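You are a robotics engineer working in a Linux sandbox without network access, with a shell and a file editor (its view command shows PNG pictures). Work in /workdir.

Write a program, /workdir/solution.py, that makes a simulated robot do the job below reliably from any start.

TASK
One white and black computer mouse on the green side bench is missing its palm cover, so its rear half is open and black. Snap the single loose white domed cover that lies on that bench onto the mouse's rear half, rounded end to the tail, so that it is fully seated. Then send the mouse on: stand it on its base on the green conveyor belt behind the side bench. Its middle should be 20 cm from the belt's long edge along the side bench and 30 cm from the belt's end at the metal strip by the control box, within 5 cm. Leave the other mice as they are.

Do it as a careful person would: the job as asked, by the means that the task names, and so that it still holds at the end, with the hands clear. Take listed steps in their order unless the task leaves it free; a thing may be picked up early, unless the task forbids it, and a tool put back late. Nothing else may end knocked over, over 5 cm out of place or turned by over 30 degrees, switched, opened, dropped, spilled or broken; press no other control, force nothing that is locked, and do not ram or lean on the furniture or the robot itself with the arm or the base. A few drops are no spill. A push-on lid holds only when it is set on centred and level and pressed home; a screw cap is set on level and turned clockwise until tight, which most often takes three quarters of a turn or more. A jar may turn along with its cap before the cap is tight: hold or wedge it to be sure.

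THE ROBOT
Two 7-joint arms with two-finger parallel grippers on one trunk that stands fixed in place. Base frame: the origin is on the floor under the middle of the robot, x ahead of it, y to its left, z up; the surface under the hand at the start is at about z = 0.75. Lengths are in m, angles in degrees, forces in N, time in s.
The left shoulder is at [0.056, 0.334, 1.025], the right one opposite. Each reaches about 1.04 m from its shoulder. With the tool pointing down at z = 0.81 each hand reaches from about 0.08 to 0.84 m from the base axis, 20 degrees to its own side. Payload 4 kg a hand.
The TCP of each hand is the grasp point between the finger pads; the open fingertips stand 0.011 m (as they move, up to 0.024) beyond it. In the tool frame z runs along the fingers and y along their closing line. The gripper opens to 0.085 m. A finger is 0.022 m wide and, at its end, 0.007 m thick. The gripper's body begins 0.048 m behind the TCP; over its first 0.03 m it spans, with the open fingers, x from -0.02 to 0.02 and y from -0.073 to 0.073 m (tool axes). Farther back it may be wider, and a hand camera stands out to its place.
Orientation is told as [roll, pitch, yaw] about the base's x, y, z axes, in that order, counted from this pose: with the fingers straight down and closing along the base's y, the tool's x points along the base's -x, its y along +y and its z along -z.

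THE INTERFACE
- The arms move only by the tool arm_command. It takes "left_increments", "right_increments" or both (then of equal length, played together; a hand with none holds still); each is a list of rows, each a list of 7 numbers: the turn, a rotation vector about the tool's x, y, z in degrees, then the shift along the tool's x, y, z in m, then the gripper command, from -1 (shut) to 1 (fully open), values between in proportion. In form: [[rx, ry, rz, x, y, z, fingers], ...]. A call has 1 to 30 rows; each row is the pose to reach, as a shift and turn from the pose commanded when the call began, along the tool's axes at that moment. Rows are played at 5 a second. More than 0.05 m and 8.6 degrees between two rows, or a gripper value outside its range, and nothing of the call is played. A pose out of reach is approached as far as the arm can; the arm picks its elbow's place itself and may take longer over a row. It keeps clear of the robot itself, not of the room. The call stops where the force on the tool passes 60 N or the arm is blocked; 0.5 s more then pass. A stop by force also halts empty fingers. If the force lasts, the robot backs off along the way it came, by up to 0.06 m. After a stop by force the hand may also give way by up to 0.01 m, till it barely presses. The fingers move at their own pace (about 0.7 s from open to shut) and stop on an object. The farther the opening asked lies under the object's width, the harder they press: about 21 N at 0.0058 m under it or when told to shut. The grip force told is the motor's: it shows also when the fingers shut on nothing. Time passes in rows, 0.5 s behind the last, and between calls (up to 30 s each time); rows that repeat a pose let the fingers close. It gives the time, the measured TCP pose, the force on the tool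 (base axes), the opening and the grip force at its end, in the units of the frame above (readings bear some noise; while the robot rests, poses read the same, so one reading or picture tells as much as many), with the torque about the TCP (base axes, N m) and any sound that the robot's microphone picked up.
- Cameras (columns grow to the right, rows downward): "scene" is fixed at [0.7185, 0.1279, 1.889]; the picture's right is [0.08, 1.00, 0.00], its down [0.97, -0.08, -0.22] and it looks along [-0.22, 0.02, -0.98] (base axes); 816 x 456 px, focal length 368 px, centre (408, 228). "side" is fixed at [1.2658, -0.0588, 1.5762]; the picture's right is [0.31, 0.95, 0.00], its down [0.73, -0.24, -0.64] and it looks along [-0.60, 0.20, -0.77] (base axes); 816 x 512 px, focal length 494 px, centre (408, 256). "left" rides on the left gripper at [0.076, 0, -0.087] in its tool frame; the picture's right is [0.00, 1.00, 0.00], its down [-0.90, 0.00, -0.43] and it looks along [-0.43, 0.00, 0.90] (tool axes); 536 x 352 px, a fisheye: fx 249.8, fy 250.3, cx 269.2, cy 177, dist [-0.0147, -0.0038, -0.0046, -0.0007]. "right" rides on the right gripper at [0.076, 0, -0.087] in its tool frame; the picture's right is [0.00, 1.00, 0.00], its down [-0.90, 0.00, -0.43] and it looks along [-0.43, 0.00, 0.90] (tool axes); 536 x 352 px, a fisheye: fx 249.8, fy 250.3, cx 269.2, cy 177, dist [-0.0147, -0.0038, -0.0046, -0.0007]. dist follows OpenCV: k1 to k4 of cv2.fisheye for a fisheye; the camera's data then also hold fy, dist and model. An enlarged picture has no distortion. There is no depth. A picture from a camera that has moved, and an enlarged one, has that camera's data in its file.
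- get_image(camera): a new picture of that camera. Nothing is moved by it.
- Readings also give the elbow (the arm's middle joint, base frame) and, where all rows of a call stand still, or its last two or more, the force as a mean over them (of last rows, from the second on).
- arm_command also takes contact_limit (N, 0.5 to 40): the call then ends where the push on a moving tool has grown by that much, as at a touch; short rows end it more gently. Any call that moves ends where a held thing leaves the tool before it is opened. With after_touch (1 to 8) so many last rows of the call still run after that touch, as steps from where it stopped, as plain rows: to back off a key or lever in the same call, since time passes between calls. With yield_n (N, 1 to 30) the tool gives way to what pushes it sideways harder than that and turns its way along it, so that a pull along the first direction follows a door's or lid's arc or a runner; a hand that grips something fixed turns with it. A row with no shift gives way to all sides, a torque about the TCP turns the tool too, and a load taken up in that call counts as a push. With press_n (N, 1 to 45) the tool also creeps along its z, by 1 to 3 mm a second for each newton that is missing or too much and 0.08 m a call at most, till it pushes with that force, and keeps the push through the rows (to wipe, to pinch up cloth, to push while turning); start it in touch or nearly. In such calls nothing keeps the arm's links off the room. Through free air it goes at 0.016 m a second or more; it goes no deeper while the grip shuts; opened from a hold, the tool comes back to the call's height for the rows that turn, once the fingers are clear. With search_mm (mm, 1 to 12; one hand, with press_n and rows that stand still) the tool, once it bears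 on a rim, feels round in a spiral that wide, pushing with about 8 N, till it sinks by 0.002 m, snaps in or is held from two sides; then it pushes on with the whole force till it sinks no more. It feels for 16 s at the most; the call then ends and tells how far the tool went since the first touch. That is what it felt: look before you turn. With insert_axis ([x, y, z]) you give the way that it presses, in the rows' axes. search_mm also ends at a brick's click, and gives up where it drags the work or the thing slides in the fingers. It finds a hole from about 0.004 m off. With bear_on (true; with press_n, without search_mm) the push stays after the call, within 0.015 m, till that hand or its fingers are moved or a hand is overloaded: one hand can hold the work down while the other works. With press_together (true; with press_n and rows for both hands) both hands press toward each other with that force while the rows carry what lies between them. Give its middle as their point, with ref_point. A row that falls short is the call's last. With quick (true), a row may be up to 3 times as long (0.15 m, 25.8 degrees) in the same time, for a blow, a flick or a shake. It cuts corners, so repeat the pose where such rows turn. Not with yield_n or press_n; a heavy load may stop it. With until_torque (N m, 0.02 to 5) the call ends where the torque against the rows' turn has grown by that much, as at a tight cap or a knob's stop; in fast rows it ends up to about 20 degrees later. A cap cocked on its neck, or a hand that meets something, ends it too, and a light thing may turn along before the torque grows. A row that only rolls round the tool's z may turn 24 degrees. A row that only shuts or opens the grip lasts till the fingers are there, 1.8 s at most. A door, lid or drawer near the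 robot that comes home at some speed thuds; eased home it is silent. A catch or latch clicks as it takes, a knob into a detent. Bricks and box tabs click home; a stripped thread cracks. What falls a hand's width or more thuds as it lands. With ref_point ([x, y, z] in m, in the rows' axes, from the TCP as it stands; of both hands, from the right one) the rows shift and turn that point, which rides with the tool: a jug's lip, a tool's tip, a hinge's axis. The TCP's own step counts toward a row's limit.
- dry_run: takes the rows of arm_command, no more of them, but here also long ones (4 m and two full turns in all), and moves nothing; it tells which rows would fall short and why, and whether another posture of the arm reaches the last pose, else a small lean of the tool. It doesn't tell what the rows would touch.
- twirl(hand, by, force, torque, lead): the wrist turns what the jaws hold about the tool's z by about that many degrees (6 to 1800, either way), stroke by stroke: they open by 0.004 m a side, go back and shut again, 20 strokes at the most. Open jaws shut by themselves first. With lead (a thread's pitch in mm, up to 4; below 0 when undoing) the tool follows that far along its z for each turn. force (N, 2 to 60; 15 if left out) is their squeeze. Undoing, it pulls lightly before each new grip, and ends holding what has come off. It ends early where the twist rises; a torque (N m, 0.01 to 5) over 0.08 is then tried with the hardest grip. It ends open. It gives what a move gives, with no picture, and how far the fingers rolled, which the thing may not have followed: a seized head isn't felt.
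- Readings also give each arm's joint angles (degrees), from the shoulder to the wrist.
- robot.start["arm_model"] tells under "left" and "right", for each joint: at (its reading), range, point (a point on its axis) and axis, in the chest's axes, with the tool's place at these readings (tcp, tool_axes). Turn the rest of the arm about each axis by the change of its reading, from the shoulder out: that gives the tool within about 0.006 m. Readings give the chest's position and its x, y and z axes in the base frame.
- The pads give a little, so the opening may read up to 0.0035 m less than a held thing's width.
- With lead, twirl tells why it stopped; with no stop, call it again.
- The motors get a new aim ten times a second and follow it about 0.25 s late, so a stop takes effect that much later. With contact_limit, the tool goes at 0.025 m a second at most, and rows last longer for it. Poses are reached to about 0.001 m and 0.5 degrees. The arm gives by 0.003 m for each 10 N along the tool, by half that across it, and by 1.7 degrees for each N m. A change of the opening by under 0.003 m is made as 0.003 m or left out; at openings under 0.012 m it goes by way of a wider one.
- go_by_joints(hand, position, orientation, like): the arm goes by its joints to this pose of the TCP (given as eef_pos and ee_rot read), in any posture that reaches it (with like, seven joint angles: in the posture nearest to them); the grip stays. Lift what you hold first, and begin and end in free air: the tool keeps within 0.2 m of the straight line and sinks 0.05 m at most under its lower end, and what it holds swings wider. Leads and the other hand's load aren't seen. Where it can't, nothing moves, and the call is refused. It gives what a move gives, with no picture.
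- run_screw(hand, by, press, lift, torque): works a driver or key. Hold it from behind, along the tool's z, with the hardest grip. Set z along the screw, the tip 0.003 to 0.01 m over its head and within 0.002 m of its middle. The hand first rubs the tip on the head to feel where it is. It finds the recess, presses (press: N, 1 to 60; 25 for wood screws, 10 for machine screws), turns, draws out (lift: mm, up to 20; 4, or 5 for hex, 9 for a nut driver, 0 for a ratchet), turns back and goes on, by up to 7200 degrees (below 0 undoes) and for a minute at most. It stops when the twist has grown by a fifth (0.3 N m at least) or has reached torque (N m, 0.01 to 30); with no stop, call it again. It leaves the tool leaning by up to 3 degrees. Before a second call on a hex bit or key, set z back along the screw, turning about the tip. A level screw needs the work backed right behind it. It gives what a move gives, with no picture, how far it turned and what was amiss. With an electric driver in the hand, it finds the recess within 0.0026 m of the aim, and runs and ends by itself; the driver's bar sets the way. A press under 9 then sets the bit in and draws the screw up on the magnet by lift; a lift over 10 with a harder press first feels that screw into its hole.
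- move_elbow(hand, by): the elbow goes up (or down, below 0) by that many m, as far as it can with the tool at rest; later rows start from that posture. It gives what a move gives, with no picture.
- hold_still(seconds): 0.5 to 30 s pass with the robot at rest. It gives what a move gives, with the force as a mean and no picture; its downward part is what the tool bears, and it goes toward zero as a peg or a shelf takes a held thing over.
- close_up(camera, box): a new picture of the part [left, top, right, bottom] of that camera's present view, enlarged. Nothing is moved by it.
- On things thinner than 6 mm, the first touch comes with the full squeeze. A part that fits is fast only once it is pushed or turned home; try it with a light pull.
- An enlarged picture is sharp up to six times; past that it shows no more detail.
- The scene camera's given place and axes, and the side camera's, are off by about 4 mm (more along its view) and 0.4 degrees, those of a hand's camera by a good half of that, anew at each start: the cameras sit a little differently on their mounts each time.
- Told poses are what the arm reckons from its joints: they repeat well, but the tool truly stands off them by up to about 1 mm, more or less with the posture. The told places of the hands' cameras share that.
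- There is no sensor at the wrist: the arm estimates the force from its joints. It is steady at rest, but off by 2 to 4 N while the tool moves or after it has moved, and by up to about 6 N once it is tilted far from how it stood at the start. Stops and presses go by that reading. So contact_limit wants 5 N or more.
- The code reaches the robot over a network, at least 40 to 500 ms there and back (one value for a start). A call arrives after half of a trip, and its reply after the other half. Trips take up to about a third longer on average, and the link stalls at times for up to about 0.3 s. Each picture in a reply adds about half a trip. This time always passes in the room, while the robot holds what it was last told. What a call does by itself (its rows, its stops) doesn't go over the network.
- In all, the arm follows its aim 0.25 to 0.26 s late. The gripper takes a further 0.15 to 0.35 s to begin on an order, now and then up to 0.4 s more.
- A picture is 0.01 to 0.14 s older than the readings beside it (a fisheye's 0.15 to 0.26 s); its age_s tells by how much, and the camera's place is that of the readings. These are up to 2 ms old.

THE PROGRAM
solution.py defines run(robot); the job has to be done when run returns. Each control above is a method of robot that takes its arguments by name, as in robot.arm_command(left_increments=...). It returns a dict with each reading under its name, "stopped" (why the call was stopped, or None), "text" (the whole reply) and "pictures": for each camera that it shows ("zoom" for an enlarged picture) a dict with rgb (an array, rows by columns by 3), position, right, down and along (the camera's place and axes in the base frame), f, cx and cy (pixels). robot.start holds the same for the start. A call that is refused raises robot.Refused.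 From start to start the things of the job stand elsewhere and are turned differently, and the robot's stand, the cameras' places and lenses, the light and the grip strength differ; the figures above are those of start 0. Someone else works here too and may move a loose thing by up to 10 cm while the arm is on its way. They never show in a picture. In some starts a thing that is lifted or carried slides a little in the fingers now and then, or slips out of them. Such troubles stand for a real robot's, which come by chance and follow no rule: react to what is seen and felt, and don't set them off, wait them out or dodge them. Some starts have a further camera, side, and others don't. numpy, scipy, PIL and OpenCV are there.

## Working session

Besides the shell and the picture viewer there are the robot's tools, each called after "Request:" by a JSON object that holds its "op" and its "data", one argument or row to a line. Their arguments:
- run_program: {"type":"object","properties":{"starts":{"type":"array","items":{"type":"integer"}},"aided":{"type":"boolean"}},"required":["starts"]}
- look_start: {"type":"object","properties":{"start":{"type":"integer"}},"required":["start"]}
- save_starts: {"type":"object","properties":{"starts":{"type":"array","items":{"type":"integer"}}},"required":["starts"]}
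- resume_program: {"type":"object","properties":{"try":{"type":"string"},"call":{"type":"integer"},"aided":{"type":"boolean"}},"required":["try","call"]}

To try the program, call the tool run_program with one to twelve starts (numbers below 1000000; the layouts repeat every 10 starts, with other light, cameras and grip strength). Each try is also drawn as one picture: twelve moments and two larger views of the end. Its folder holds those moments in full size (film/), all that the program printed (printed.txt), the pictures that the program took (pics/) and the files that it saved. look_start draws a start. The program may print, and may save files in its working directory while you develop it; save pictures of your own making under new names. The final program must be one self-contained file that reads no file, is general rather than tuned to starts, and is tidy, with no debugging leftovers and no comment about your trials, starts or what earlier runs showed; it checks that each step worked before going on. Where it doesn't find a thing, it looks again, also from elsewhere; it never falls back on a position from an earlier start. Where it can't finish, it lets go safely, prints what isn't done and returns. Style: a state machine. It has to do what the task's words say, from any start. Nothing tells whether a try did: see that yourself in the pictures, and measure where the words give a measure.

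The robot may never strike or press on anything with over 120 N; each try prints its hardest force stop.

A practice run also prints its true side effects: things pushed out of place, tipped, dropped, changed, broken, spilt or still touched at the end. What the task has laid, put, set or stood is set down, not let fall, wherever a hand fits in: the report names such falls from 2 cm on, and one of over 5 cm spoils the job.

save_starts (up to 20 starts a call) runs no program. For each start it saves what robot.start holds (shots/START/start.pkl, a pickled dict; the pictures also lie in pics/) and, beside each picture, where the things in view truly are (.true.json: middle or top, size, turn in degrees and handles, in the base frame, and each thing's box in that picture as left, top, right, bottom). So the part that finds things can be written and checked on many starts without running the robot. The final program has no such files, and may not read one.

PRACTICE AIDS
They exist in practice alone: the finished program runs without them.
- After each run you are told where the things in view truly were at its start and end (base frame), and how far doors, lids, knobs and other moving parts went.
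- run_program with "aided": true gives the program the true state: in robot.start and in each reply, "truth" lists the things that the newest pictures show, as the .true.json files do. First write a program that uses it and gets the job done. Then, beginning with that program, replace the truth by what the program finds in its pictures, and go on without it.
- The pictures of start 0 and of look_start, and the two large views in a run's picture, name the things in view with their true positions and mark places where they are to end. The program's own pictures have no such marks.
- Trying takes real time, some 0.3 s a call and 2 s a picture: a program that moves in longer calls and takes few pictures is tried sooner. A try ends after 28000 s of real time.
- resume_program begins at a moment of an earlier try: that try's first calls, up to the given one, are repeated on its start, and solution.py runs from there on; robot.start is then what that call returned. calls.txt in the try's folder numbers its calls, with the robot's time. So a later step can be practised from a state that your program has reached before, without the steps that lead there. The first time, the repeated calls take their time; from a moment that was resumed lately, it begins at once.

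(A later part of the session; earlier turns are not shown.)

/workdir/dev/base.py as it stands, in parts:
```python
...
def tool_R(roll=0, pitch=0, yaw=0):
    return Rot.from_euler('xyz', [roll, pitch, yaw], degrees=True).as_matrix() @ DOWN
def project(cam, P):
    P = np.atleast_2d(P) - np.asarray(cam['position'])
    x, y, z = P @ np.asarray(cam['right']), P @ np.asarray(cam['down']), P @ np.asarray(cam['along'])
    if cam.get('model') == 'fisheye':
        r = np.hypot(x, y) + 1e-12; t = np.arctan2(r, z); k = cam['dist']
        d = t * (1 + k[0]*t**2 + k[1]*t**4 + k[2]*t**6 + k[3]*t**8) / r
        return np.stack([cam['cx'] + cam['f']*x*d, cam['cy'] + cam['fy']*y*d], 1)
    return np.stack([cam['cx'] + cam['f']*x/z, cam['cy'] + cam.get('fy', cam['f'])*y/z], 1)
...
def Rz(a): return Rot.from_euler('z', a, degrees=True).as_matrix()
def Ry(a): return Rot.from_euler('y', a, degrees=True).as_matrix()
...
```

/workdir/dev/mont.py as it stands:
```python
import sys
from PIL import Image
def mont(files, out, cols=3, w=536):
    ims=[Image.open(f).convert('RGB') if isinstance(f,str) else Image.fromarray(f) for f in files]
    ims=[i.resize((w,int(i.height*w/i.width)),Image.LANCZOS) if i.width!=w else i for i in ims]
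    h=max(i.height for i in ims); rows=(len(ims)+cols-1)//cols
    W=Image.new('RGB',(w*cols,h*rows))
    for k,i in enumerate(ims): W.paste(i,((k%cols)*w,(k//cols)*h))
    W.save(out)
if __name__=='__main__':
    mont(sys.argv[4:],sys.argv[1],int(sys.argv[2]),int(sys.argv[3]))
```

View /tmp/m.png

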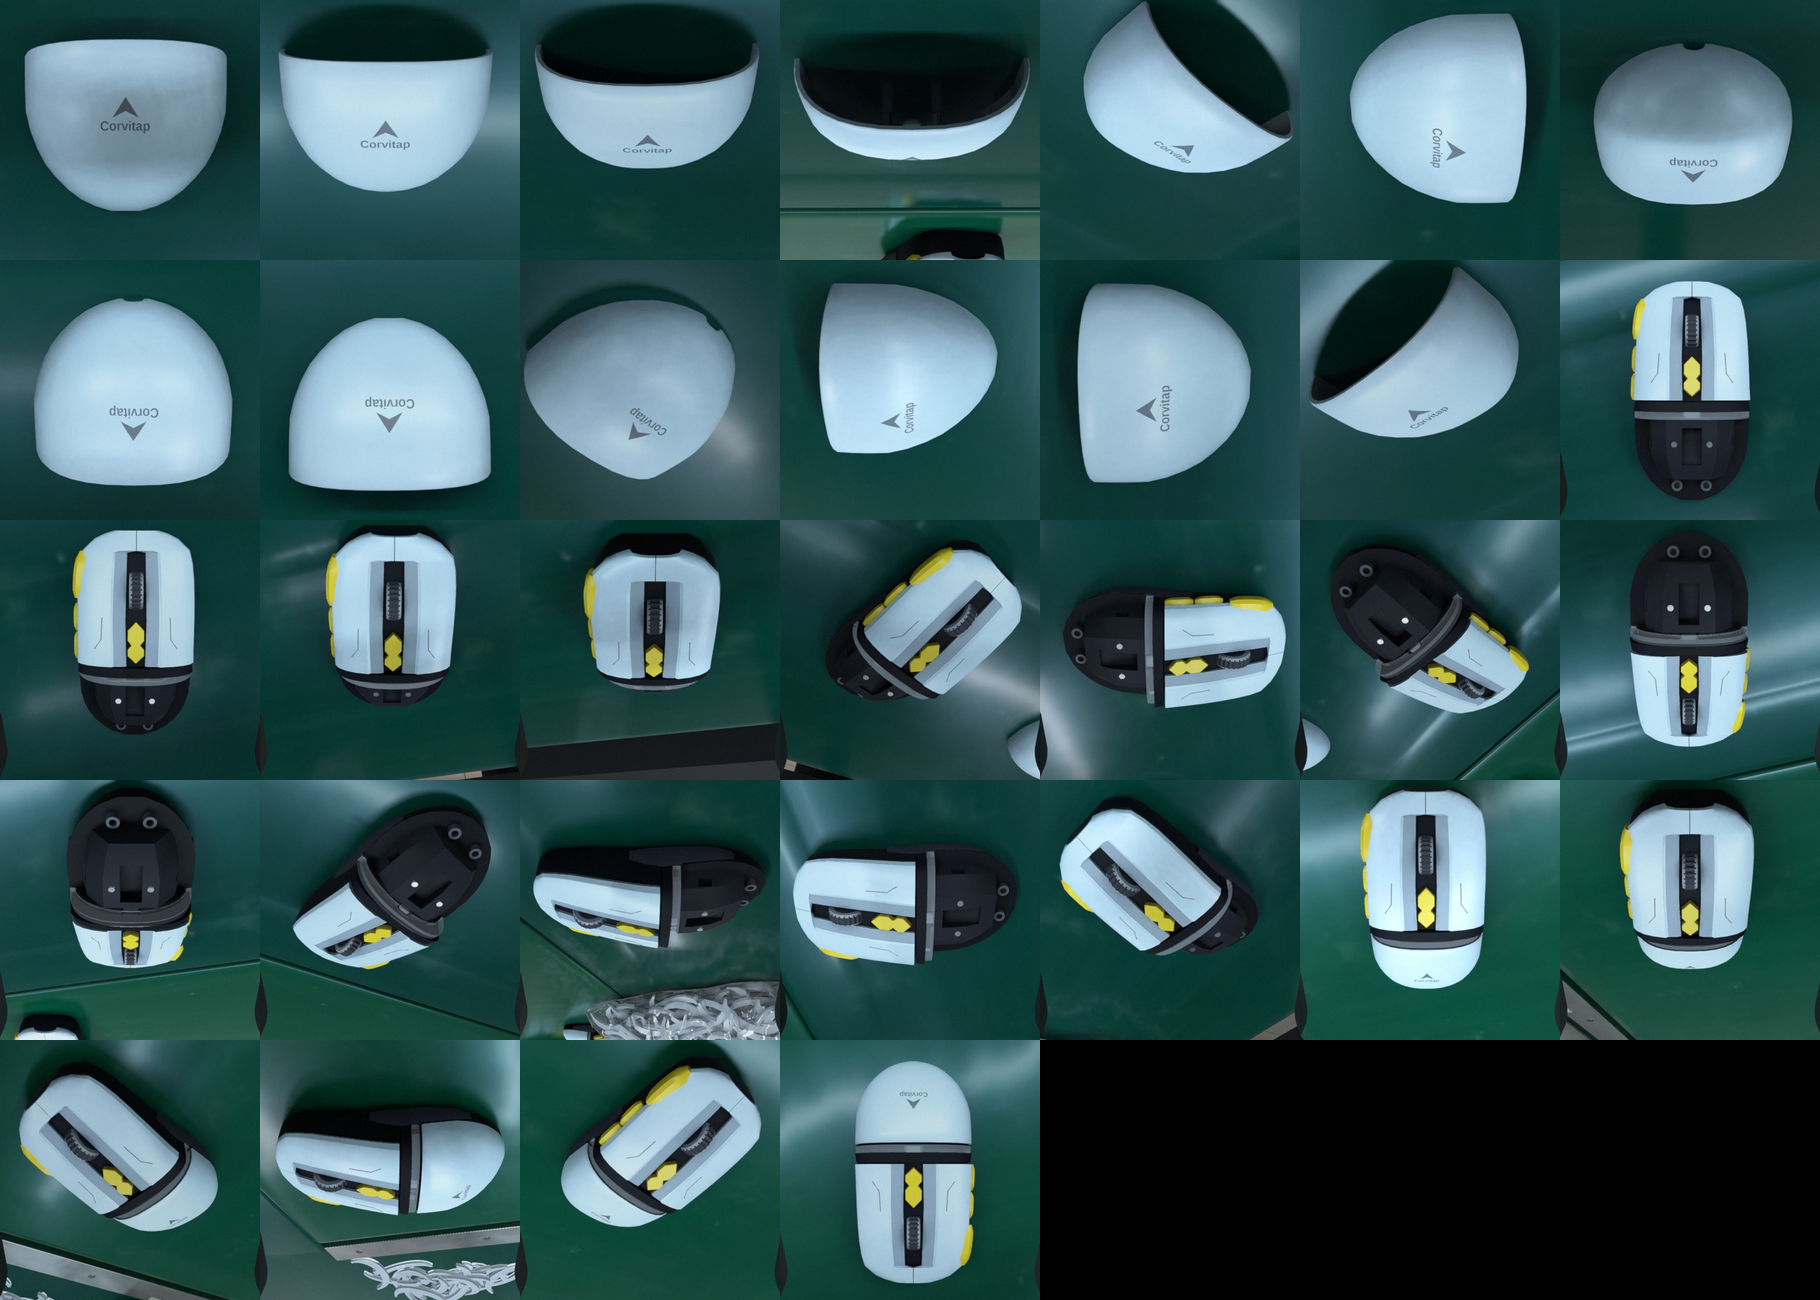

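```bash
cd /workdir; cat > dev/shape.py <<'EOF'
import numpy as np, cv2, pickle, sys, json
from scipy.spatial.transform import Rotation as Rot
from scipy.optimize import least_squares
from scipy.ndimage import map_coordinates, gaussian_filter
from base import project, Rz, Ry
NPHI=31
def loft(tab, sub=3):
    tab=np.asarray(tab,float)
    t=np.linspace(0,len(tab)-1,(len(tab)-1)*sub+1)
    x,w,r,h,n=[np.interp(t,np.arange(len(tab)),c)[:,None] for c in tab.T]
    a=np.linspace(0,np.pi,NPHI)[None]
    k=(np.abs(np.cos(a))**n+np.abs(np.sin(a))**n)**(-1/n)
    return np.stack([x+0*a, w*k*np.cos(a), r+(h-r)*k*np.sin(a)],-1)/1000
def outline(G, eye, ends=(True,False)):
    """returns index a, index b, weight, tangent/outward"""
    du,dv=np.gradient(G,axis=0),np.gradient(G,axis=1)
    N=np.cross(dv,du); N/=np.linalg.norm(N,axis=-1,keepdims=True)+1e-15
    V=eye-G; V/=np.linalg.norm(V,axis=-1,keepdims=True)
    f=(N*V).sum(-1).ravel(); I=np.arange(f.size).reshape(G.shape[:2]); N=N.reshape(-1,3); V=V.reshape(-1,3)
    a=np.r_[I[:-1].ravel(),I[:,:-1].ravel()]; b=np.r_[I[1:].ravel(),I[:,1:].ravel()]
    m=f[a]*f[b]<0; a,b=a[m],b[m]; w=f[a]/(f[a]-f[b])
    A,B,W,O=[a],[b],[w],[N[a]*(1-w[:,None])+N[b]*w[:,None]]
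    du,dv=du.reshape(-1,3),dv.reshape(-1,3)
    for idx,t,o,use in ((I[0],dv,-du,ends[0]),(I[-1],dv,du,ends[1]),(I[:,0],du,-dv,1),(I[:,-1],du,dv,1)):
        if not use: continue
        idx=idx[f[idx]>0.05]; c=np.cross(t[idx],V[idx]); c*=np.sign((c*o[idx]).sum(1))[:,None]
        A.append(idx);B.append(idx);W.append(np.zeros(len(idx)));O.append(c/np.linalg.norm(c,axis=1,keepdims=True))
    return [np.concatenate(z) for z in (A,B,W,O)]
def poly(pts, per):
    pts=np.asarray(pts,float)/1000; out=[]; tan=[]
    for p,q,k in zip(pts,pts[1:],per):
        for s in (np.arange(k)+1)/(k+1): out.append(p+(q-p)*s); tan.append(q-p)
    return np.array(out),np.array(tan)
def search(img,uv,nrm,R):
    s=np.arange(-R,R+.01,0.5)
    pts=uv[:,None]+nrm[:,None]*s[None,:,None]
    v=map_coordinates(img,[pts[...,1],pts[...,0]],order=1,mode='constant',cval=np.nan)
    g=-np.gradient(v,axis=1)*2; g=np.nan_to_num(g,nan=-1)
    sc=g*np.exp(-0.5*(s/R)**2)
    k=np.clip(sc.argmax(1),1,len(s)-2); i=np.arange(len(uv))
    a,b,c=g[i,k-1],g[i,k],g[i,k+1]
    off=s[k]+0.5*np.clip(0.5*(a-c)/np.minimum(a-2*b+c,-1e-6),-1,1)
    ok=(b>3)&(b>=a)&(b>=c)&~np.isnan(v).any(1)
    return uv+nrm*off[:,None],ok
EOF
cat > dev/fitshape.py <<'EOF'
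from shape import *
from mont import mont
V=pickle.load(open('../runs/006_start0/views.pkl','rb'))
for v in V: v['img']=gaussian_filter(v['cam']['rgb'].min(2).astype(float),1.0)
cx=np.array([14.4,21,28,35,42,48,53,57,60,62,63.]);
cov=np.stack([cx,[32.8,32.8,32.4,31,28.5,25,21,16.5,11.5,7,3],16.3-(cx-14.4)*0.158,[39,38.6,37.4,35.4,32.4,28.6,24.5,20,15.5,12,9.5],np.full(11,2.6)],1)
nx=np.array([-62,-60,-56,-50,-40,-28,-14,2.5])
nos=np.stack([nx,[12,19,25,29,31.5,32,32,31.5],[20,20,20,20,21,22,24,26],[21,22.5,24.5,27,30.5,33.5,36.5,38.5],np.full(8,2.4)],1)
logo=np.array([29.5,37.3, 36.3,4.2,35.])      # apex x,z ; base x,y,z
slot=np.array([-50.,4.6,27,-28,4.6,33, 0,4.6,38])
poses=np.array([[0.44,-0.03,0.7615,0,-9.],[0.476,0.127,0.75,165,0],[0.688,-0.013,0.753,-15,0]])
S=dict(cov=cov,nos=nos,logo=logo,slot=slot,poses=poses.copy(),cam=np.zeros(6),dv=np.zeros((len(V),3)),ends=np.zeros(3))
P0=poses.copy(); C0=cov.copy(); N0=nos.copy()
keys=list(S); shapes={k:S[k].shape for k in keys}
def pack(S): return np.concatenate([S[k].ravel() for k in keys])
def unpack(x):
    o={};i=0
    for k in keys: n=int(np.prod(shapes[k])); o[k]=x[i:i+n].reshape(shapes[k]); i+=n
    return o
def objpose(S,name):
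    k={'cover':0,'mouse':1,'fin':2}[name]; p=S['poses'][k]; R=Rz(p[3])@Ry(p[4])
    t=p[:3]-(R@[0.0387,0,0.0238] if k==0 else 0)
    return R,t
def camof(S,i,Rc):
    v=V[i]; c=dict(v['cam']); D=v['R']@Rc@v['R'].T
    c['position']=c['position']+v['R']@S['cam'][:3]/1000+S['dv'][i]/1000
    for k in('right','down','along'): c[k]=D@c[k]
    return c
def geo(S):
    l=S['logo']; s=S['slot']
    L=poly([[l[2],l[3],l[4]],[l[0],0,l[1]],[l[2],-l[3],l[4]]],[4,4])
    s=s.reshape(3,3); sl=np.r_[s[::-1],s*[1,-1,1]]
    return dict(cov=loft(S['cov']),nos=loft(S['nos']),logo=L,slot=poly(sl,[6,6,3,6,6]))
def samples(S,R_):
    g=geo(S); Rc=Rot.from_rotvec(S['cam'][3:],degrees=True).as_matrix(); out=[]
    for i,v in enumerate(V):
        c=camof(S,i,Rc); R,t=objpose(S,v['name']); eye=R.T@(c['position']-t)
        parts={'cover':['cov','logo'],'mouse':['nos','slot'],'fin':['cov','logo','nos','slot']}[v['name']]
        for p in parts:
            if p in('cov','nos'):
                a,b,w,O=outline(g[p],eye,(True,p=='nos')); G=g[p].reshape(-1,3); P=G[a]*(1-w[:,None])+G[b]*w[:,None]
                keep=np.ones(len(P),bool)
                if p=='nos': keep=~((P[:,1]<-0.026)&(P[:,0]>-0.052)&(P[:,0]<0.001))
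                if p=='cov' and v['name']=='fin' and eye[0]<0.0: keep=P[:,0]>0.025
                if p=='cov': keep&=~((P[:,0]>0.060)&(eye[0]>0.08))
                a,b,w,O,P=a[keep],b[keep],w[keep],O[keep],P[keep]
            else:
                P,T=g[p]; O=np.cross(T,eye-P); O/=np.linalg.norm(O,axis=1,keepdims=True)
                O*=np.sign(((P.mean(0)-P)*O).sum(1))[:,None]; a=b=np.arange(len(P)); w=np.zeros(len(P))
                e=eye-P.mean(0); e/=np.linalg.norm(e)
                if e@([0.3,0,1] if p=='logo' else [-0.25,0,1])<0.6: continue
            uv=project(c,P@R.T+t); n=project(c,(P+O*1e-4)@R.T+t)-uv; n/=np.linalg.norm(n,axis=1,keepdims=True)
            e,ok=search(v['img'],uv,n,R_)
            out.append((i,p,a[ok],b[ok],w[ok],n[ok],e[ok],uv))
    return out
def resid(x,sm,sig,wts=None):
    S=unpack(x); g=geo(S); Rc=Rot.from_rotvec(S['cam'][3:],degrees=True).as_matrix(); r=[]
    cams=[camof(S,i,Rc) for i in range(len(V))]; OP={n:objpose(S,n) for n in('cover','mouse','fin')}
    for i,p,a,b,w,n,e,_ in sm:
        G=g[p].reshape(-1,3) if p in('cov','nos') else g[p][0]; P=G[a]*(1-w[:,None])+G[b]*w[:,None]
        R,t=OP[V[i]['name']]; r.append(((project(cams[i],P@R.T+t)-e)*n).sum(1)/sig)
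    r=np.concatenate(r)
    if wts is None: return r
    d=S['poses']-P0; dc=S['cov']-C0; dn=S['nos']-N0
    pr=[(d[1]/[3e-4,3e-4,1e-5,.3,.001]),(d[2]/[4e-4,4e-4,2e-4,.3,.001]),d[0]/[2e-3,4e-4,2e-3,.3,2],S['cam']/[2,2,2,.25,.25,.25],S['dv'].ravel()/0.15,S['ends'],
        (dc/5).ravel(),(dn/5).ravel(),np.diff(dc[:,0])/0.05,np.diff(dn[:,0])/0.05,np.diff(dc[:,1:4],2,axis=0).ravel()/0.4,np.diff(dn[:,1:4],2,axis=0).ravel()/0.6,np.diff(S['cov'][:,4])/0.05,np.diff(S['nos'][:,4])/0.1,
        (S['logo']-logo)/[5,5,.05,5,5],(S['slot']-slot)/[5,5,5,.1,5,5,.1,5,5]]
    return np.concatenate([r*wts]+pr)
x=pack(S)
for R_,sig in [(25,8),(20,6),(14,4),(10,3),(7,2),(5,1.5),(4,1.2),(3,1),(3,1)]:
    sm=samples(unpack(x),R_)
    for it in range(2):
        r=resid(x,sm,sig); wts=1/np.sqrt(1+r**2)
        r0=resid(x,sm,sig,wts); st=pack({k:np.full(shapes[k],1e-3) for k in keys}); st=unpack(st); st['poses'][:,:3]=1e-6; st=pack(st)
        J=np.stack([(resid(x+np.eye(len(x))[j]*st[j],sm,sig,wts)-r0) for j in range(len(x))],1)
        x=x-np.linalg.lstsq(J,r0,rcond=None)[0]*st
    print(R_,len(r),np.median(np.abs(resid(x,sm,1))))
S=unpack(x); np.set_printoptions(precision=2,suppress=True,linewidth=150)
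for k in('cov','nos','logo','slot','cam'): print(k,S[k],sep='\n')
print(np.round(S['poses']*[1e3,1e3,1e3,1,1],2), S['dv'].std(0))
pickle.dump(S,open('shape.pkl','wb'))
ims=[v['cam']['rgb'].copy() for v in V]
for i,p,a,b,w,n,e,uv in samples(S,3):
    for u in uv: cv2.circle(ims[i],(int(round(u[0])),int(round(u[1]))),1,(255,0,0),-1)
mont([ims[i] for i in (0,2,4,9,13,15,18,23,26,29,30,31)],'/tmp/m.png',4,450)
EOF
cd dev; time python3 fitshape.py
```

```text
25 3271 1.2828564817822485
20 3430 0.7842788290418915
14 3395 0.5646648260662327
10 3410 0.4664825867488348
7 3338 0.37280999240166396
5 3186 0.32405371250859455
4 3099 0.2962960718042167
3 2876 0.26104147456978266
3 2869 0.24711008710391688
cov
[[13.87 31.5  15.1  37.88  2.48]
 [20.45 31.7  14.24 38.05  2.49]
 [27.43 31.6  13.1  37.21  2.49]
 [34.4  30.74 12.06 35.35  2.52]
 [41.37 28.34 11.12 32.18  2.5 ]
 [47.35 25.18 10.23 28.55  2.52]
 [52.31 21.02  9.53 24.54  2.51]
 [56.3  16.64  8.95 20.43  2.53]
 [59.29 11.48  8.47 16.32  2.55]
 [61.22  6.03  8.02 12.59  2.55]
 [62.2   0.8   7.79  9.84  2.55]]
nos
[[-61.6   10.2   12.76  18.55   3.11]
 [-59.56  17.45  14.32  19.27   3.06]
 [-55.52  23.95  15.76  20.55   2.98]
 [-49.5   27.78  17.24  22.7    2.92]
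 [-39.47  29.31  19.26  25.92   2.82]
 [-27.43  29.91  21.54  29.3    2.78]
 [-13.4   30.14  24.12  33.16   2.72]
 [  3.13  30.4   26.27  36.53   2.72]]
logo
[30.3  36.94 36.3   4.05 34.9 ]
slot
[-51.73   4.38  21.11 -27.99   5.17  28.45   0.     4.84  35.05]
cam
[-2.86 -0.79  8.86 -0.06  0.11 -0.17]
[[439.02 -32.38 761.3    0.17  -8.38]
 [474.82 124.69 750.   164.92  -0.  ]
 [686.49 -15.79 752.96 -14.86   0.  ]] [0.23 0.28 0.15]
real	0m13.723s
user	0m15.592s
sys	0m0.357s
```

View /tmp/m.png

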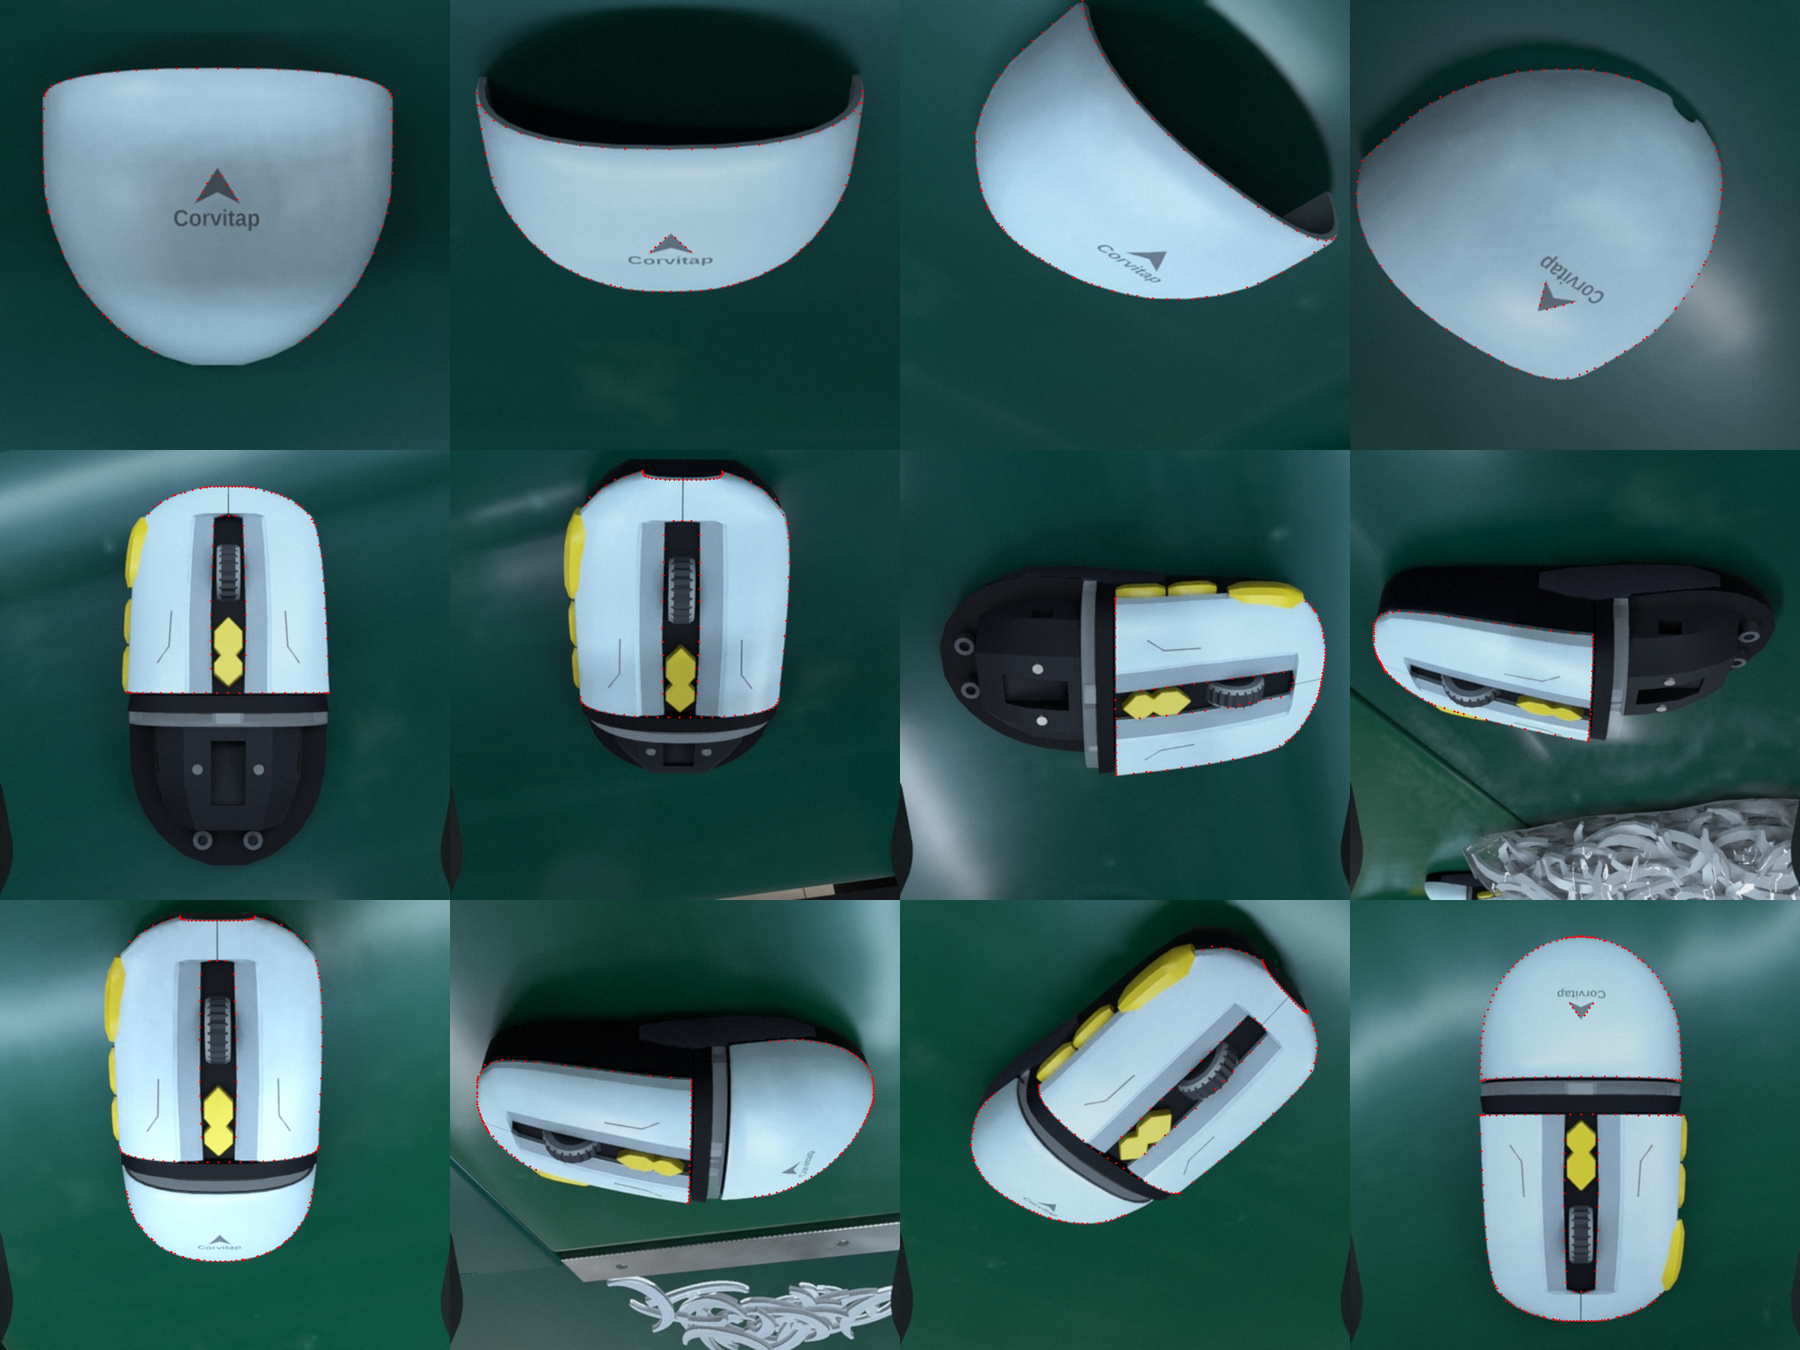

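```bash
cd /workdir/dev; python3 - <<'EOF'
import pickle,numpy as np
from base import *
np.set_printoptions(precision=2,suppress=True,linewidth=150)
V=pickle.load(open('../runs/006_start0/views.pkl','rb'))
for v in V[::3]:
    c=v['cam']; M=np.stack([c['right'],c['down'],c['along']],1)
    N=np.array([[0,1,0],[-0.9037,0,-0.4282],[-0.4282,0,0.9037]]).T
    print(v['az'],v['el'],v['R'].T@(c['position']-v['p'])*1e3, Rot.from_matrix(v['R'].T@M@N.T).as_rotvec(degrees=True),c['f'],c['cx'],c['cy'])
for i in range(8):
    s=pickle.load(open(f'../shots/{i}/start.pkl','rb'))
    print(i,*[tool_R(*s[h+'_ee_rot']).T@(s['pictures'][h]['position']-s[h+'_eef_pos'])*1e3 for h in('left','right')])
EOF
```

```text
0 0 [ 76.46  -1.7  -86.15] [ 0.03 -0.08 -0.06] 1248.1 268.8 267.8
0 68 [ 76.66  -1.95 -87.35] [-0.09 -0.1  -0.02] 1248.1 268.8 267.8
180 55 [ 75.02   1.38 -85.98] [-0.   -0.24 -0.02] 1248.1 268.8 267.8
225 45 [ 73.74   0.61 -86.13] [ 0.01 -0.16 -0.07] 1248.1 268.8 267.8
315 50 [ 75.19  -1.95 -86.64] [ 0.04 -0.02 -0.01] 1248.1 268.8 267.8
165 40 [ 75.2    2.2  -86.52] [-0.02 -0.27 -0.02] 733.0 268.6 267.8
255 30 [ 73.52  -0.64 -86.55] [ 0.05 -0.09 -0.09] 733.0 268.6 267.8
-15 50 [ 76.49  -1.93 -87.15] [ 0.01 -0.03  0.03] 733.0 268.6 267.8
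75 30 [ 77.64   0.54 -87.15] [-0.07 -0.13 -0.06] 733.0 268.6 267.8
-15 50 [ 76.19  -1.85 -86.91] [-0.   -0.09  0.01] 733.0 268.6 267.8
30 45 [ 77.14  -1.31 -87.55] [-0.13 -0.07 -0.05] 733.0 268.6 267.8
0 [ 76.5   -1.9  -86.59] [ 75.9   -0.85 -87.  ]
1 [ 76.7  -1.6 -86.8] [ 75.65  -1.08 -86.63]
2 [ 76.7   1.6 -86.8] [ 76.6   0.2 -87. ]
3 [ 76.8  -1.6 -86.5] [ 75.4   -0.83 -86.8 ]
4 [ 75.4  -1.7 -86.9] [ 75.5   -0.4  -86.76]
5 [ 74.3    0.5  -86.96] [ 75.3    0.95 -86.9 ]
6 [ 76.9   -1.97 -86.6 ] [ 75.4  -0.9 -86.6]
7 [ 76.35  -1.8  -86.83] [ 75.4   -0.8  -86.54]
```

```bash
cd /workdir/dev; python3 - <<'EOF'
s=open('fitshape.py').read()
s=s.replace("ends=np.zeros(3))","ends=np.zeros(6))")
s=s.replace("D=v['R']@Rc@v['R'].T","D=Rot.from_rotvec(S['ends'][3:],degrees=True).as_matrix()@v['R']@Rc@v['R'].T")
s=s.replace("+S['dv'][i]/1000","+S['dv'][i]/1000+S['ends'][:3]/1000")
s=s.replace("S['cam']/[2,2,2,.25,.25,.25],S['dv'].ravel()/0.15,S['ends'],","S['cam']/[.5,.5,.1,.25,.25,.25],S['dv'].ravel()/0.3,S['ends']/[2,2,.3,.25,.25,.25],")
s=s.replace("'slot','cam'): print","'slot','cam','ends'): print")
open('fitshape.py','w').write(s)
EOF
python3 fitshape.py | tail -n +9; python3 - <<'EOF'
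import pickle,numpy as np
from base import *
np.set_printoptions(precision=3,suppress=True,linewidth=150)
V=pickle.load(open('../runs/006_start0/views.pkl','rb'))
N=np.array([[0,1,0],[-0.9037,0,-0.4282],[-0.4282,0,0.9037]]).T
A=np.concatenate([np.c_[v['R'],np.eye(3)] for v in V]); b=np.concatenate([(v['cam']['position']-v['p'])*1e3 for v in V])
x=np.linalg.lstsq(A,b,rcond=None)[0]; print('told: mount, base offset',x,(A@x-b).std())
b=np.concatenate([Rot.from_matrix(np.stack([v['cam'][k] for k in('right','down','along')],1)@N.T@v['R'].T).as_rotvec(degrees=True) for v in V])
x=np.linalg.lstsq(A,b,rcond=None)[0]; print('told rot',x,(A@x-b).std())
EOF
```

```text
3 2838 0.23404322449443182
cov
[[14.05 32.69 16.56 40.28  2.49]
 [20.66 32.93 15.86 40.26  2.51]
 [27.68 32.81 14.74 39.43  2.5 ]
 [34.69 32.04 13.61 37.72  2.54]
 [41.69 29.75 12.57 34.67  2.5 ]
 [47.72 26.77 11.64 31.22  2.51]
 [52.71 22.91 10.95 27.42  2.49]
 [56.72 18.81 10.36 23.47  2.49]
 [59.75 14.56  9.87 19.72  2.51]
 [61.73 10.5   9.41 16.64  2.51]
 [62.75  7.11  9.14 14.58  2.51]]
nos
[[-64.04  10.64  14.72  20.5    3.28]
 [-61.72  18.63  16.17  21.15   3.21]
 [-57.39  25.14  17.71  22.46   3.13]
 [-51.07  28.81  19.07  24.69   3.04]
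 [-40.74  30.31  21.14  27.99   2.93]
 [-28.42  30.91  23.5   31.43   2.87]
 [-14.09  31.14  26.14  35.39   2.79]
 [  2.73  31.41  28.33  39.01   2.77]]
logo
[31.04 39.33 36.3   3.47 37.61]
slot
[-53.86   4.54  23.2  -27.99   5.35  31.02  -0.     4.96  37.52]
cam
[-0.99 -0.33  0.49 -0.06  0.36 -0.11]
ends
[ 1.26  2.31 -0.07  0.07 -0.13 -0.22]
[[439.85 -29.93 760.87  -0.09  -8.64]
 [476.   127.13 750.   164.68   0.  ]
 [687.96 -13.39 753.01 -15.14   0.  ]] [0.48 0.37 0.19]
told: mount, base offset [ 75.711   0.013 -86.931  -0.962  -1.799  -0.13 ] 0.1529483924341543
told rot [ 0.005 -0.139  0.026  0.033  0.093  0.06 ] 0.033044589659357367
```

```bash
cd /workdir/dev; python3 - <<'EOF'
s=open('fitshape.py').read()
# keep the tail tip in the fit, but for the notch
s=s.replace("keep&=~((P[:,0]>0.060)&(eye[0]>0.08))","keep&=~((P[:,0]>0.058)&(eye[0]>0.08)&(np.abs(P[:,1])<0.005)&(P[:,2]<0.013))")
s=s.replace("cx=np.array([14.4,21,28,35,42,48,53,57,60,62,63.]);","cx=np.array([14.4,21,28,35,42,48,53,57,60,62,63.4]);")
s=s.replace("np.diff(dc[:,0])/0.05,","np.diff(dc[:,0])/np.r_[[0.05]*9,0.5],")
open('fitshape.py','w').write(s)
EOF
python3 fitshape.py | tail -n +9 | head -26
cat > p1_vision.py <<'EOF'
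# ------------------------------------------------------------------ geometry

def pose(position=(0, 0, 0), yaw=0.0, pitch=0.0, roll=0.0):
    """A 4 x 4 pose from a position (m) and angles (degrees) about the fixed axes."""
    T = np.eye(4)
    T[:3, :3] = Rotation.from_euler("xyz", [roll, pitch, yaw], degrees=True).as_matrix()
    T[:3, 3] = position
    return T


def apply(T, points):
    return np.asarray(points) @ T[:3, :3].T + T[:3, 3]


def unit(v):
    return v / (np.linalg.norm(v, axis=-1, keepdims=True) + 1e-12)


def heading(T):
    """Direction of a pose's x axis on the bench, in degrees."""
    return np.degrees(np.arctan2(-T[0, 1], T[1, 1]))


def turn_of(T):
    return Rotation.from_matrix(T[:3, :3]).as_rotvec(degrees=True)


def wrap(angle):
    return (angle + 180.0) % 360.0 - 180.0


def difference(A, B, point):
    """Shift (m) of a point of B, and turn (degrees) of B, against A and in A's axes."""
    D = inv(A) @ B
    return apply(D, point) - point, turn_of(D)


class Picture:
    """A camera picture with its projection."""

    def __init__(self, data, position=None):
        self.rgb = data["rgb"]
        self.eye = np.asarray(data["position"] if position is None else position, float)
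        self.axes = np.array([data["right"], data["down"], data["along"]], float)
        self.focal = np.array([data["f"], data.get("fy", data["f"])])
        self.centre = np.array([data["cx"], data["cy"]])
        self.dist = data["dist"] if data.get("model") == "fisheye" else None
        self.size = np.array(self.rgb.shape[1::-1])
        self.white = cv2.GaussianBlur(self.rgb.min(axis=2).astype(np.float32), (0, 0), 1.0)

    def project(self, points):
        q = (np.asarray(points) - self.eye) @ self.axes.T
        if self.dist is None:
            return self.centre + self.focal * q[..., :2] / np.maximum(q[..., 2:], 1e-6)
        radius = np.linalg.norm(q[..., :2], axis=-1, keepdims=True) + 1e-12
        angle = np.arctan2(radius, q[..., 2:])
        bent = angle * (1 + sum(k * angle ** (2 * i + 2) for i, k in enumerate(self.dist)))
        return self.centre + self.focal * q[..., :2] * bent / radius

    def pixel_size(self, point):
        """Metres to a pixel at that point."""
        return np.linalg.norm(point - self.eye) / self.focal[0]

    def sample(self, image, pixels):
        """Values of a one-channel image at these pixels; NaN outside it."""
        return map_coordinates(image, [pixels[..., 1], pixels[..., 0]], order=1, cval=np.nan)


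# -------------------------------------------------------------------- shapes
# The mouse's frame: origin under its middle, x to the tail, z up. The cover is
# described in the same frame, as it sits when it is home.

class Shape:
    """A white domed shell with dark marks on it, as it is outlined in a picture."""

    def __init__(self, stations, marks, open_tail, blind=None):
        """stations: rows of x, half width, rim height, top height (mm), squareness."""
        stations = np.array(stations, float)
        along = np.linspace(0, len(stations) - 1, 3 * len(stations) - 2)
        x, half, rim, top, power = (np.interp(along, np.arange(len(stations)), c)[:, None] for c in stations.T)
        angle = np.linspace(0, np.pi, 31)
        radius = (np.abs(np.cos(angle)) ** power + np.abs(np.sin(angle)) ** power) ** (-1 / power)
        grid = np.stack([x + 0 * angle, half * radius * np.cos(angle),
                         rim + (top - rim) * radius * np.sin(angle)], axis=-1) / 1000
        index = np.arange(grid.size // 3).reshape(grid.shape[:2])
        du, dv = (np.gradient(grid, axis=a).reshape(-1, 3) for a in (0, 1))
        self.points = grid.reshape(-1, 3)
        self.normals = unit(np.cross(dv, du))
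        self.middle = (self.points.min(axis=0) + self.points.max(axis=0)) / 2
        self.links = (np.r_[index[:-1].ravel(), index[:, :-1].ravel()], np.r_[index[1:].ravel(), index[:, 1:].ravel()])
        borders = [(index[0], dv, -du), (index[:, 0], du, -dv), (index[:, -1], du, dv)]
        if open_tail:
            borders.append((index[-1], dv, du))
        # Each edge point: its place, its tangent, the way to its dark side, the surface's normal.
        edges = [np.stack([self.points[i], tangent[i], out[i], self.normals[i]], axis=1) for i, tangent, out in borders]
        marks = np.array(marks) / 1000
        for a, b in zip(marks, marks[1:]):
            count = max(3, int(np.linalg.norm(b - a) / 0.004))
            places = a + np.outer(np.arange(1, count + 1) / (count + 1), b - a)
            edges.append([[p, b - a, marks.mean(axis=0) - p, [0, 0, 1]] for p in places])
        self.edges = np.concatenate(edges)
        self.blind = blind

    def outline(self, eye):
        """The edge points seen from eye, with the direction to the dark side of each."""
        facing = np.sum(self.normals * unit(eye - self.points), axis=1)
        a, b = (i[facing[self.links[0]] * facing[self.links[1]] < 0] for i in self.links)
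        share = (facing[a] / (facing[a] - facing[b]))[:, None]
        place, tangent, out, normal = self.edges.transpose(1, 0, 2)
        view = unit(eye - place)
        across = unit(np.cross(tangent, view))
        across *= np.sign(np.sum(across * out, axis=1))[:, None]
        seen = np.sum(normal * view, axis=1) > 0.05
        points = np.r_[self.points[a] * (1 - share) + self.points[b] * share, place[seen]]
        outward = np.r_[self.normals[a] * (1 - share) + self.normals[b] * share, across[seen]]
        keep = ~self.blind(points) if self.blind else slice(None)
        return points[keep], outward[keep]


def image_outline(shape, picture, T):
    """Model points, their pixels, the image normals there, and weights that even out their density."""
    points, outward = shape.outline(apply(inv(T), picture.eye))
    pixels = picture.project(apply(T, points))
    normals = unit(picture.project(apply(T, points + 1e-4 * outward)) - pixels)
    weights = 1 / np.sum(cdist(points, points) < 0.0025, axis=1)
    return points, pixels, normals, weights


def nearest_edges(picture, pixels, normals, reach):
    """Distance (px) along each normal to the best light-to-dark edge; NaN where there is none."""
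    steps = np.arange(-reach, reach + 0.01, 0.5)
    profile = picture.sample(picture.white, pixels[:, None] + normals[:, None] * steps[None, :, None])
    slope = np.nan_to_num(-2 * np.gradient(profile, axis=1), nan=-1)
    best = np.clip(np.argmax(slope * np.exp(-0.5 * (steps / reach) ** 2), axis=1), 1, len(steps) - 2)
    before, peak, after = (slope[np.arange(len(pixels)), best + i] for i in (-1, 0, 1))
    fine = np.clip(0.5 * (before - after) / np.minimum(before - 2 * peak + after, -1e-6), -1, 1)
    return np.where((peak > MIN_EDGE) & (peak >= before) & (peak >= after), steps[best] + 0.5 * fine, np.nan)


def fit(shape, picture, guess, spread, reach=0.005):
    """Lay the shape's outline on the picture's edges.

    spread tells how far the guess may be off: mm along and degrees about the base's axes, turned to
    the shape's heading. Returns the pose and the share of the outline that found an edge.
    """
    frame = pose(apply(guess, shape.middle), yaw=heading(guess))
    pixel = picture.pixel_size(frame[:3, 3])
    spread = np.asarray(spread, float)

    def moved(change):
        return frame @ pose(change[:3] / 1000, *change[:2:-1]) @ inv(frame) @ guess

    change = np.zeros(6)
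    for window in np.geomspace(max(reach / pixel, 3.0), 3.0, 8):
        points, pixels, normals, weights = image_outline(shape, picture, moved(change))
        offset = nearest_edges(picture, pixels, normals, window)
        found = ~np.isnan(offset)
        if found.sum() < 12:
            return guess, 0.0
        slopes = np.stack([np.sum((picture.project(apply(moved(change + 0.01 * e), points)) - pixels) * normals, axis=1)
                           for e in np.eye(6)], axis=1)[found] / 0.01
        scale, step = window / 4, np.zeros(6)
        for _ in range(4):
            trust = weights[found] / (scale ** 2 + (offset[found] - slopes @ step) ** 2)
            step = np.linalg.solve(slopes.T * trust @ slopes + np.diag(spread ** -2),
                                   slopes.T * trust @ offset[found] - change * spread ** -2)
        change += step
    points, pixels, normals, weights = image_outline(shape, picture, moved(change))
    offset = nearest_edges(picture, pixels, normals, max(3.0, 0.0008 / pixel))
    near = np.nan_to_num(np.abs(offset), nan=np.inf) < max(1.0, 0.0004 / pixel)
    return moved(change), float(weights[near].sum() / weights.sum())

EOF
```

```text
3 2864 0.2276444093990983
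cov
[[14.08 32.66 16.7  40.25  2.48]
 [20.69 32.95 15.83 40.26  2.49]
 [27.71 32.82 14.74 39.45  2.49]
 [34.71 32.05 13.65 37.73  2.52]
 [41.72 29.77 12.53 34.65  2.5 ]
 [47.74 26.76 11.62 31.18  2.51]
 [52.73 22.9  10.9  27.38  2.49]
 [56.74 18.82 10.32 23.44  2.49]
 [59.77 14.58  9.85 19.66  2.5 ]
 [61.76 10.47  9.57 16.54  2.49]
 [62.88  6.83  9.4  14.3   2.49]]
nos
[[-64.03  10.65  14.63  20.47   3.26]
 [-61.71  18.66  16.11  21.11   3.2 ]
 [-57.37  25.05  17.67  22.46   3.11]
 [-51.06  28.83  19.08  24.72   3.03]
 [-40.73  30.31  21.15  28.02   2.91]
 [-28.41  30.91  23.5   31.44   2.85]
 [-14.08  31.14  26.13  35.4    2.77]
 [  2.75  31.42  28.34  39.02   2.76]]
logo
[31.09 39.29 36.3   3.48 37.59]
slot
[-53.85   4.54  23.19 -27.99   5.36  31.02  -0.     4.96  37.48]
```

```bash
cd /workdir/dev; cat > p0_head.py <<'EOF'
"""Snap the loose palm cover onto the open mouse, then stand the mouse on the conveyor belt."""
import cv2
import numpy as np
from numpy.linalg import inv
from scipy.ndimage import map_coordinates, maximum_filter
from scipy.spatial.distance import cdist
from scipy.spatial.transform import Rotation

BENCH_Z = 0.75
MIN_EDGE = 3.0                  # grey levels a pixel that make an edge


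EOF
cat > p2_models.py <<'EOF'

COVER = Shape(
    [(14.1, 32.7, 16.7, 40.3, 2.5), (20.7, 32.9, 15.8, 40.3, 2.5), (27.7, 32.8, 14.7, 39.5, 2.5),
     (34.7, 32.0, 13.7, 37.7, 2.5), (41.7, 29.8, 12.5, 34.7, 2.5), (47.7, 26.8, 11.6, 31.2, 2.5),
     (52.7, 22.9, 10.9, 27.4, 2.5), (56.7, 18.8, 10.3, 23.4, 2.5), (59.8, 14.6, 9.9, 19.7, 2.5),
     (61.8, 10.5, 9.6, 16.5, 2.5), (62.9, 6.8, 9.4, 14.3, 2.5), (63.6, 1.0, 9.3, 10.5, 2.5)],
    marks=[(36.3, 3.5, 37.6), (31.1, 0, 39.3), (36.3, -3.5, 37.6)],            # the logo's arrow
    open_tail=False)
NOSE = Shape(
    [(-64.0, 10.7, 14.6, 20.5, 3.3), (-61.7, 18.7, 16.1, 21.1, 3.2), (-57.4, 25.1, 17.7, 22.5, 3.1),
     (-51.1, 28.8, 19.1, 24.7, 3.0), (-40.7, 30.3, 21.2, 28.0, 2.9), (-28.4, 30.9, 23.5, 31.4, 2.85),
     (-14.1, 31.1, 26.1, 35.4, 2.8), (2.75, 31.4, 28.3, 39.0, 2.75)],
    marks=[(0, 5.0, 37.5), (-28, 5.4, 31.0), (-53.9, 4.5, 23.2),                # the wheel's slot
           (-53.9, -4.5, 23.2), (-28, -5.4, 31.0), (0, -5.0, 37.5)],
    open_tail=True,
    blind=lambda p: (p[:, 1] < -0.026) & (p[:, 0] > -0.052) & (p[:, 0] < 0.001))  # the thumb buttons

# The cover lying on its rim, over a place on the bench.
LYING = pose((0, 0, 0.0114), pitch=-8.6) @ pose((-0.0387, 0, -0.0249))

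EOF
cat > lib.py <<'EOF'
import os,json,glob,pickle,sys
_d=os.path.dirname(os.path.abspath(__file__))
for _f in sorted(glob.glob(_d+'/p[0-9]_*.py')): exec(compile(open(_f).read(),_f,'exec'))
from PIL import Image
from mont import mont
np.set_printoptions(precision=2,suppress=True,linewidth=170)
def load(f):
    d=json.load(open(f[:-4]+'.json')); d['rgb']=np.array(Image.open(f).convert('RGB')); return d
def draw(pic,*items):
    im=pic.rgb.copy()
    for sh,T in items:
        for u in image_outline(sh,pic,T)[1]: cv2.circle(im,(int(round(u[0])),int(round(u[1]))),1,(255,0,0),-1)
    return im
EOF
python3 - <<'EOF'
from lib import *
import time
print(apply(LYING,COVER.points)[:,2].min(), apply(LYING,COVER.points[[0,-1]]))
fs=sorted(glob.glob('../runs/005_start0/pics/*zoom.png'))
DOWN=pose(pitch=180)
def tool(p,r): return pose(p,*r[::-1])@DOWN
T=[tool([0.4281,-0.0299,0.7675],[-0.1,-0.2,0.1]),tool([0.4281,-0.0301,0.7754],[-0.2,-0.1,0.1]),tool([0.4283,-0.03,0.8665],[0.2,0.2,0.1]),tool([0.4503,0.1336,0.8515],[0,9,164.7]),tool([0.448,0.1341,0.8004],[-0.1,8.7,165.1]),tool([0.4472,0.135,0.8377],[-0.1,8.1,165.1])]
held=inv(T[0])@pose((0.44,-0.03,0.75))@LYING
ims=[]
for k,(f,t) in enumerate(zip(fs[2:7]+fs[-1:],T)):
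    pic=Picture(load(f),apply(t,[0.0757,0,-0.087])); t0=time.time()
    M=pose((0.476,0.127,0.75),165)
    C,s=fit(COVER,pic,t@held if k<5 else M@pose((0,0,0.004)),[5,1.5,5,2,8,2],0.006)
    print(k,round(s,2),'centre',apply(C,[.0387,0,.0244])*1e3,'vs grasp',*[a*m for a,m in zip(difference(t@held,C,COVER.middle),(1e3,1))],round(time.time()-t0,3))
    it=[(COVER,C)]
    if k>=3:
        M,s=fit(NOSE,pic,M,[10,10,1.5,.3,.3,10]); print('    mouse',round(s,2),M[:3,3]*1e3,heading(M),'cover vs seat',*[a*m for a,m in zip(difference(M,C,COVER.middle),(1e3,1))]); it.append((NOSE,M))
    ims.append(draw(pic,*it))
mont(ims[2:],'/tmp/m.png',4,450)
EOF
```

```text
-0.0004119730946517408 [[-0.02  0.03 -0.  ]
 [ 0.03 -0.   -0.  ]]
0 0.67 centre [438.57 -29.83 763.41] vs grasp [-1.12  0.17  2.71] [-0.19 -0.99 -0.53] 0.01
1 0.75 centre [438.67 -29.99 771.19] vs grasp [-1.02  0.21  2.59] [ 0.05 -0.99 -0.47] 0.009
2 0.72 centre [438.95 -29.78 862.51] vs grasp [-0.89  0.31  2.84] [-0.76 -1.01 -0.42] 0.009
3 0.8 centre [441.2  136.39 844.17] vs grasp [-1.3  -0.18  1.1 ] [ 0.4  -4.48 -0.4 ] 0.009
    mouse 0.46 [474.64 126.65 751.59] 164.71005137471022 cover vs seat [-3.85 -0.55 68.18] [ 0.45 -3.85 -0.53]
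4 0.8 centre [439.43 136.24 791.54] vs grasp [-2.02  0.25 -0.49] [-0.33 -5.93 -0.04] 0.009
    mouse 0.43 [474.63 126.41 751.19] 164.85938612825066 cover vs seat [-2.16 -0.29 15.93] [-0.36 -5.59  0.1 ]
5 0.77 centre [438.76 136.46 781.41] vs grasp [ -2.55   0.89 -48.05] [0.07 9.55 0.04] 0.01
    mouse 0.51 [474.39 126.89 751.43] 164.89566773888384 cover vs seat [-1.72  0.05  5.51] [0.04 9.3  0.14]
```

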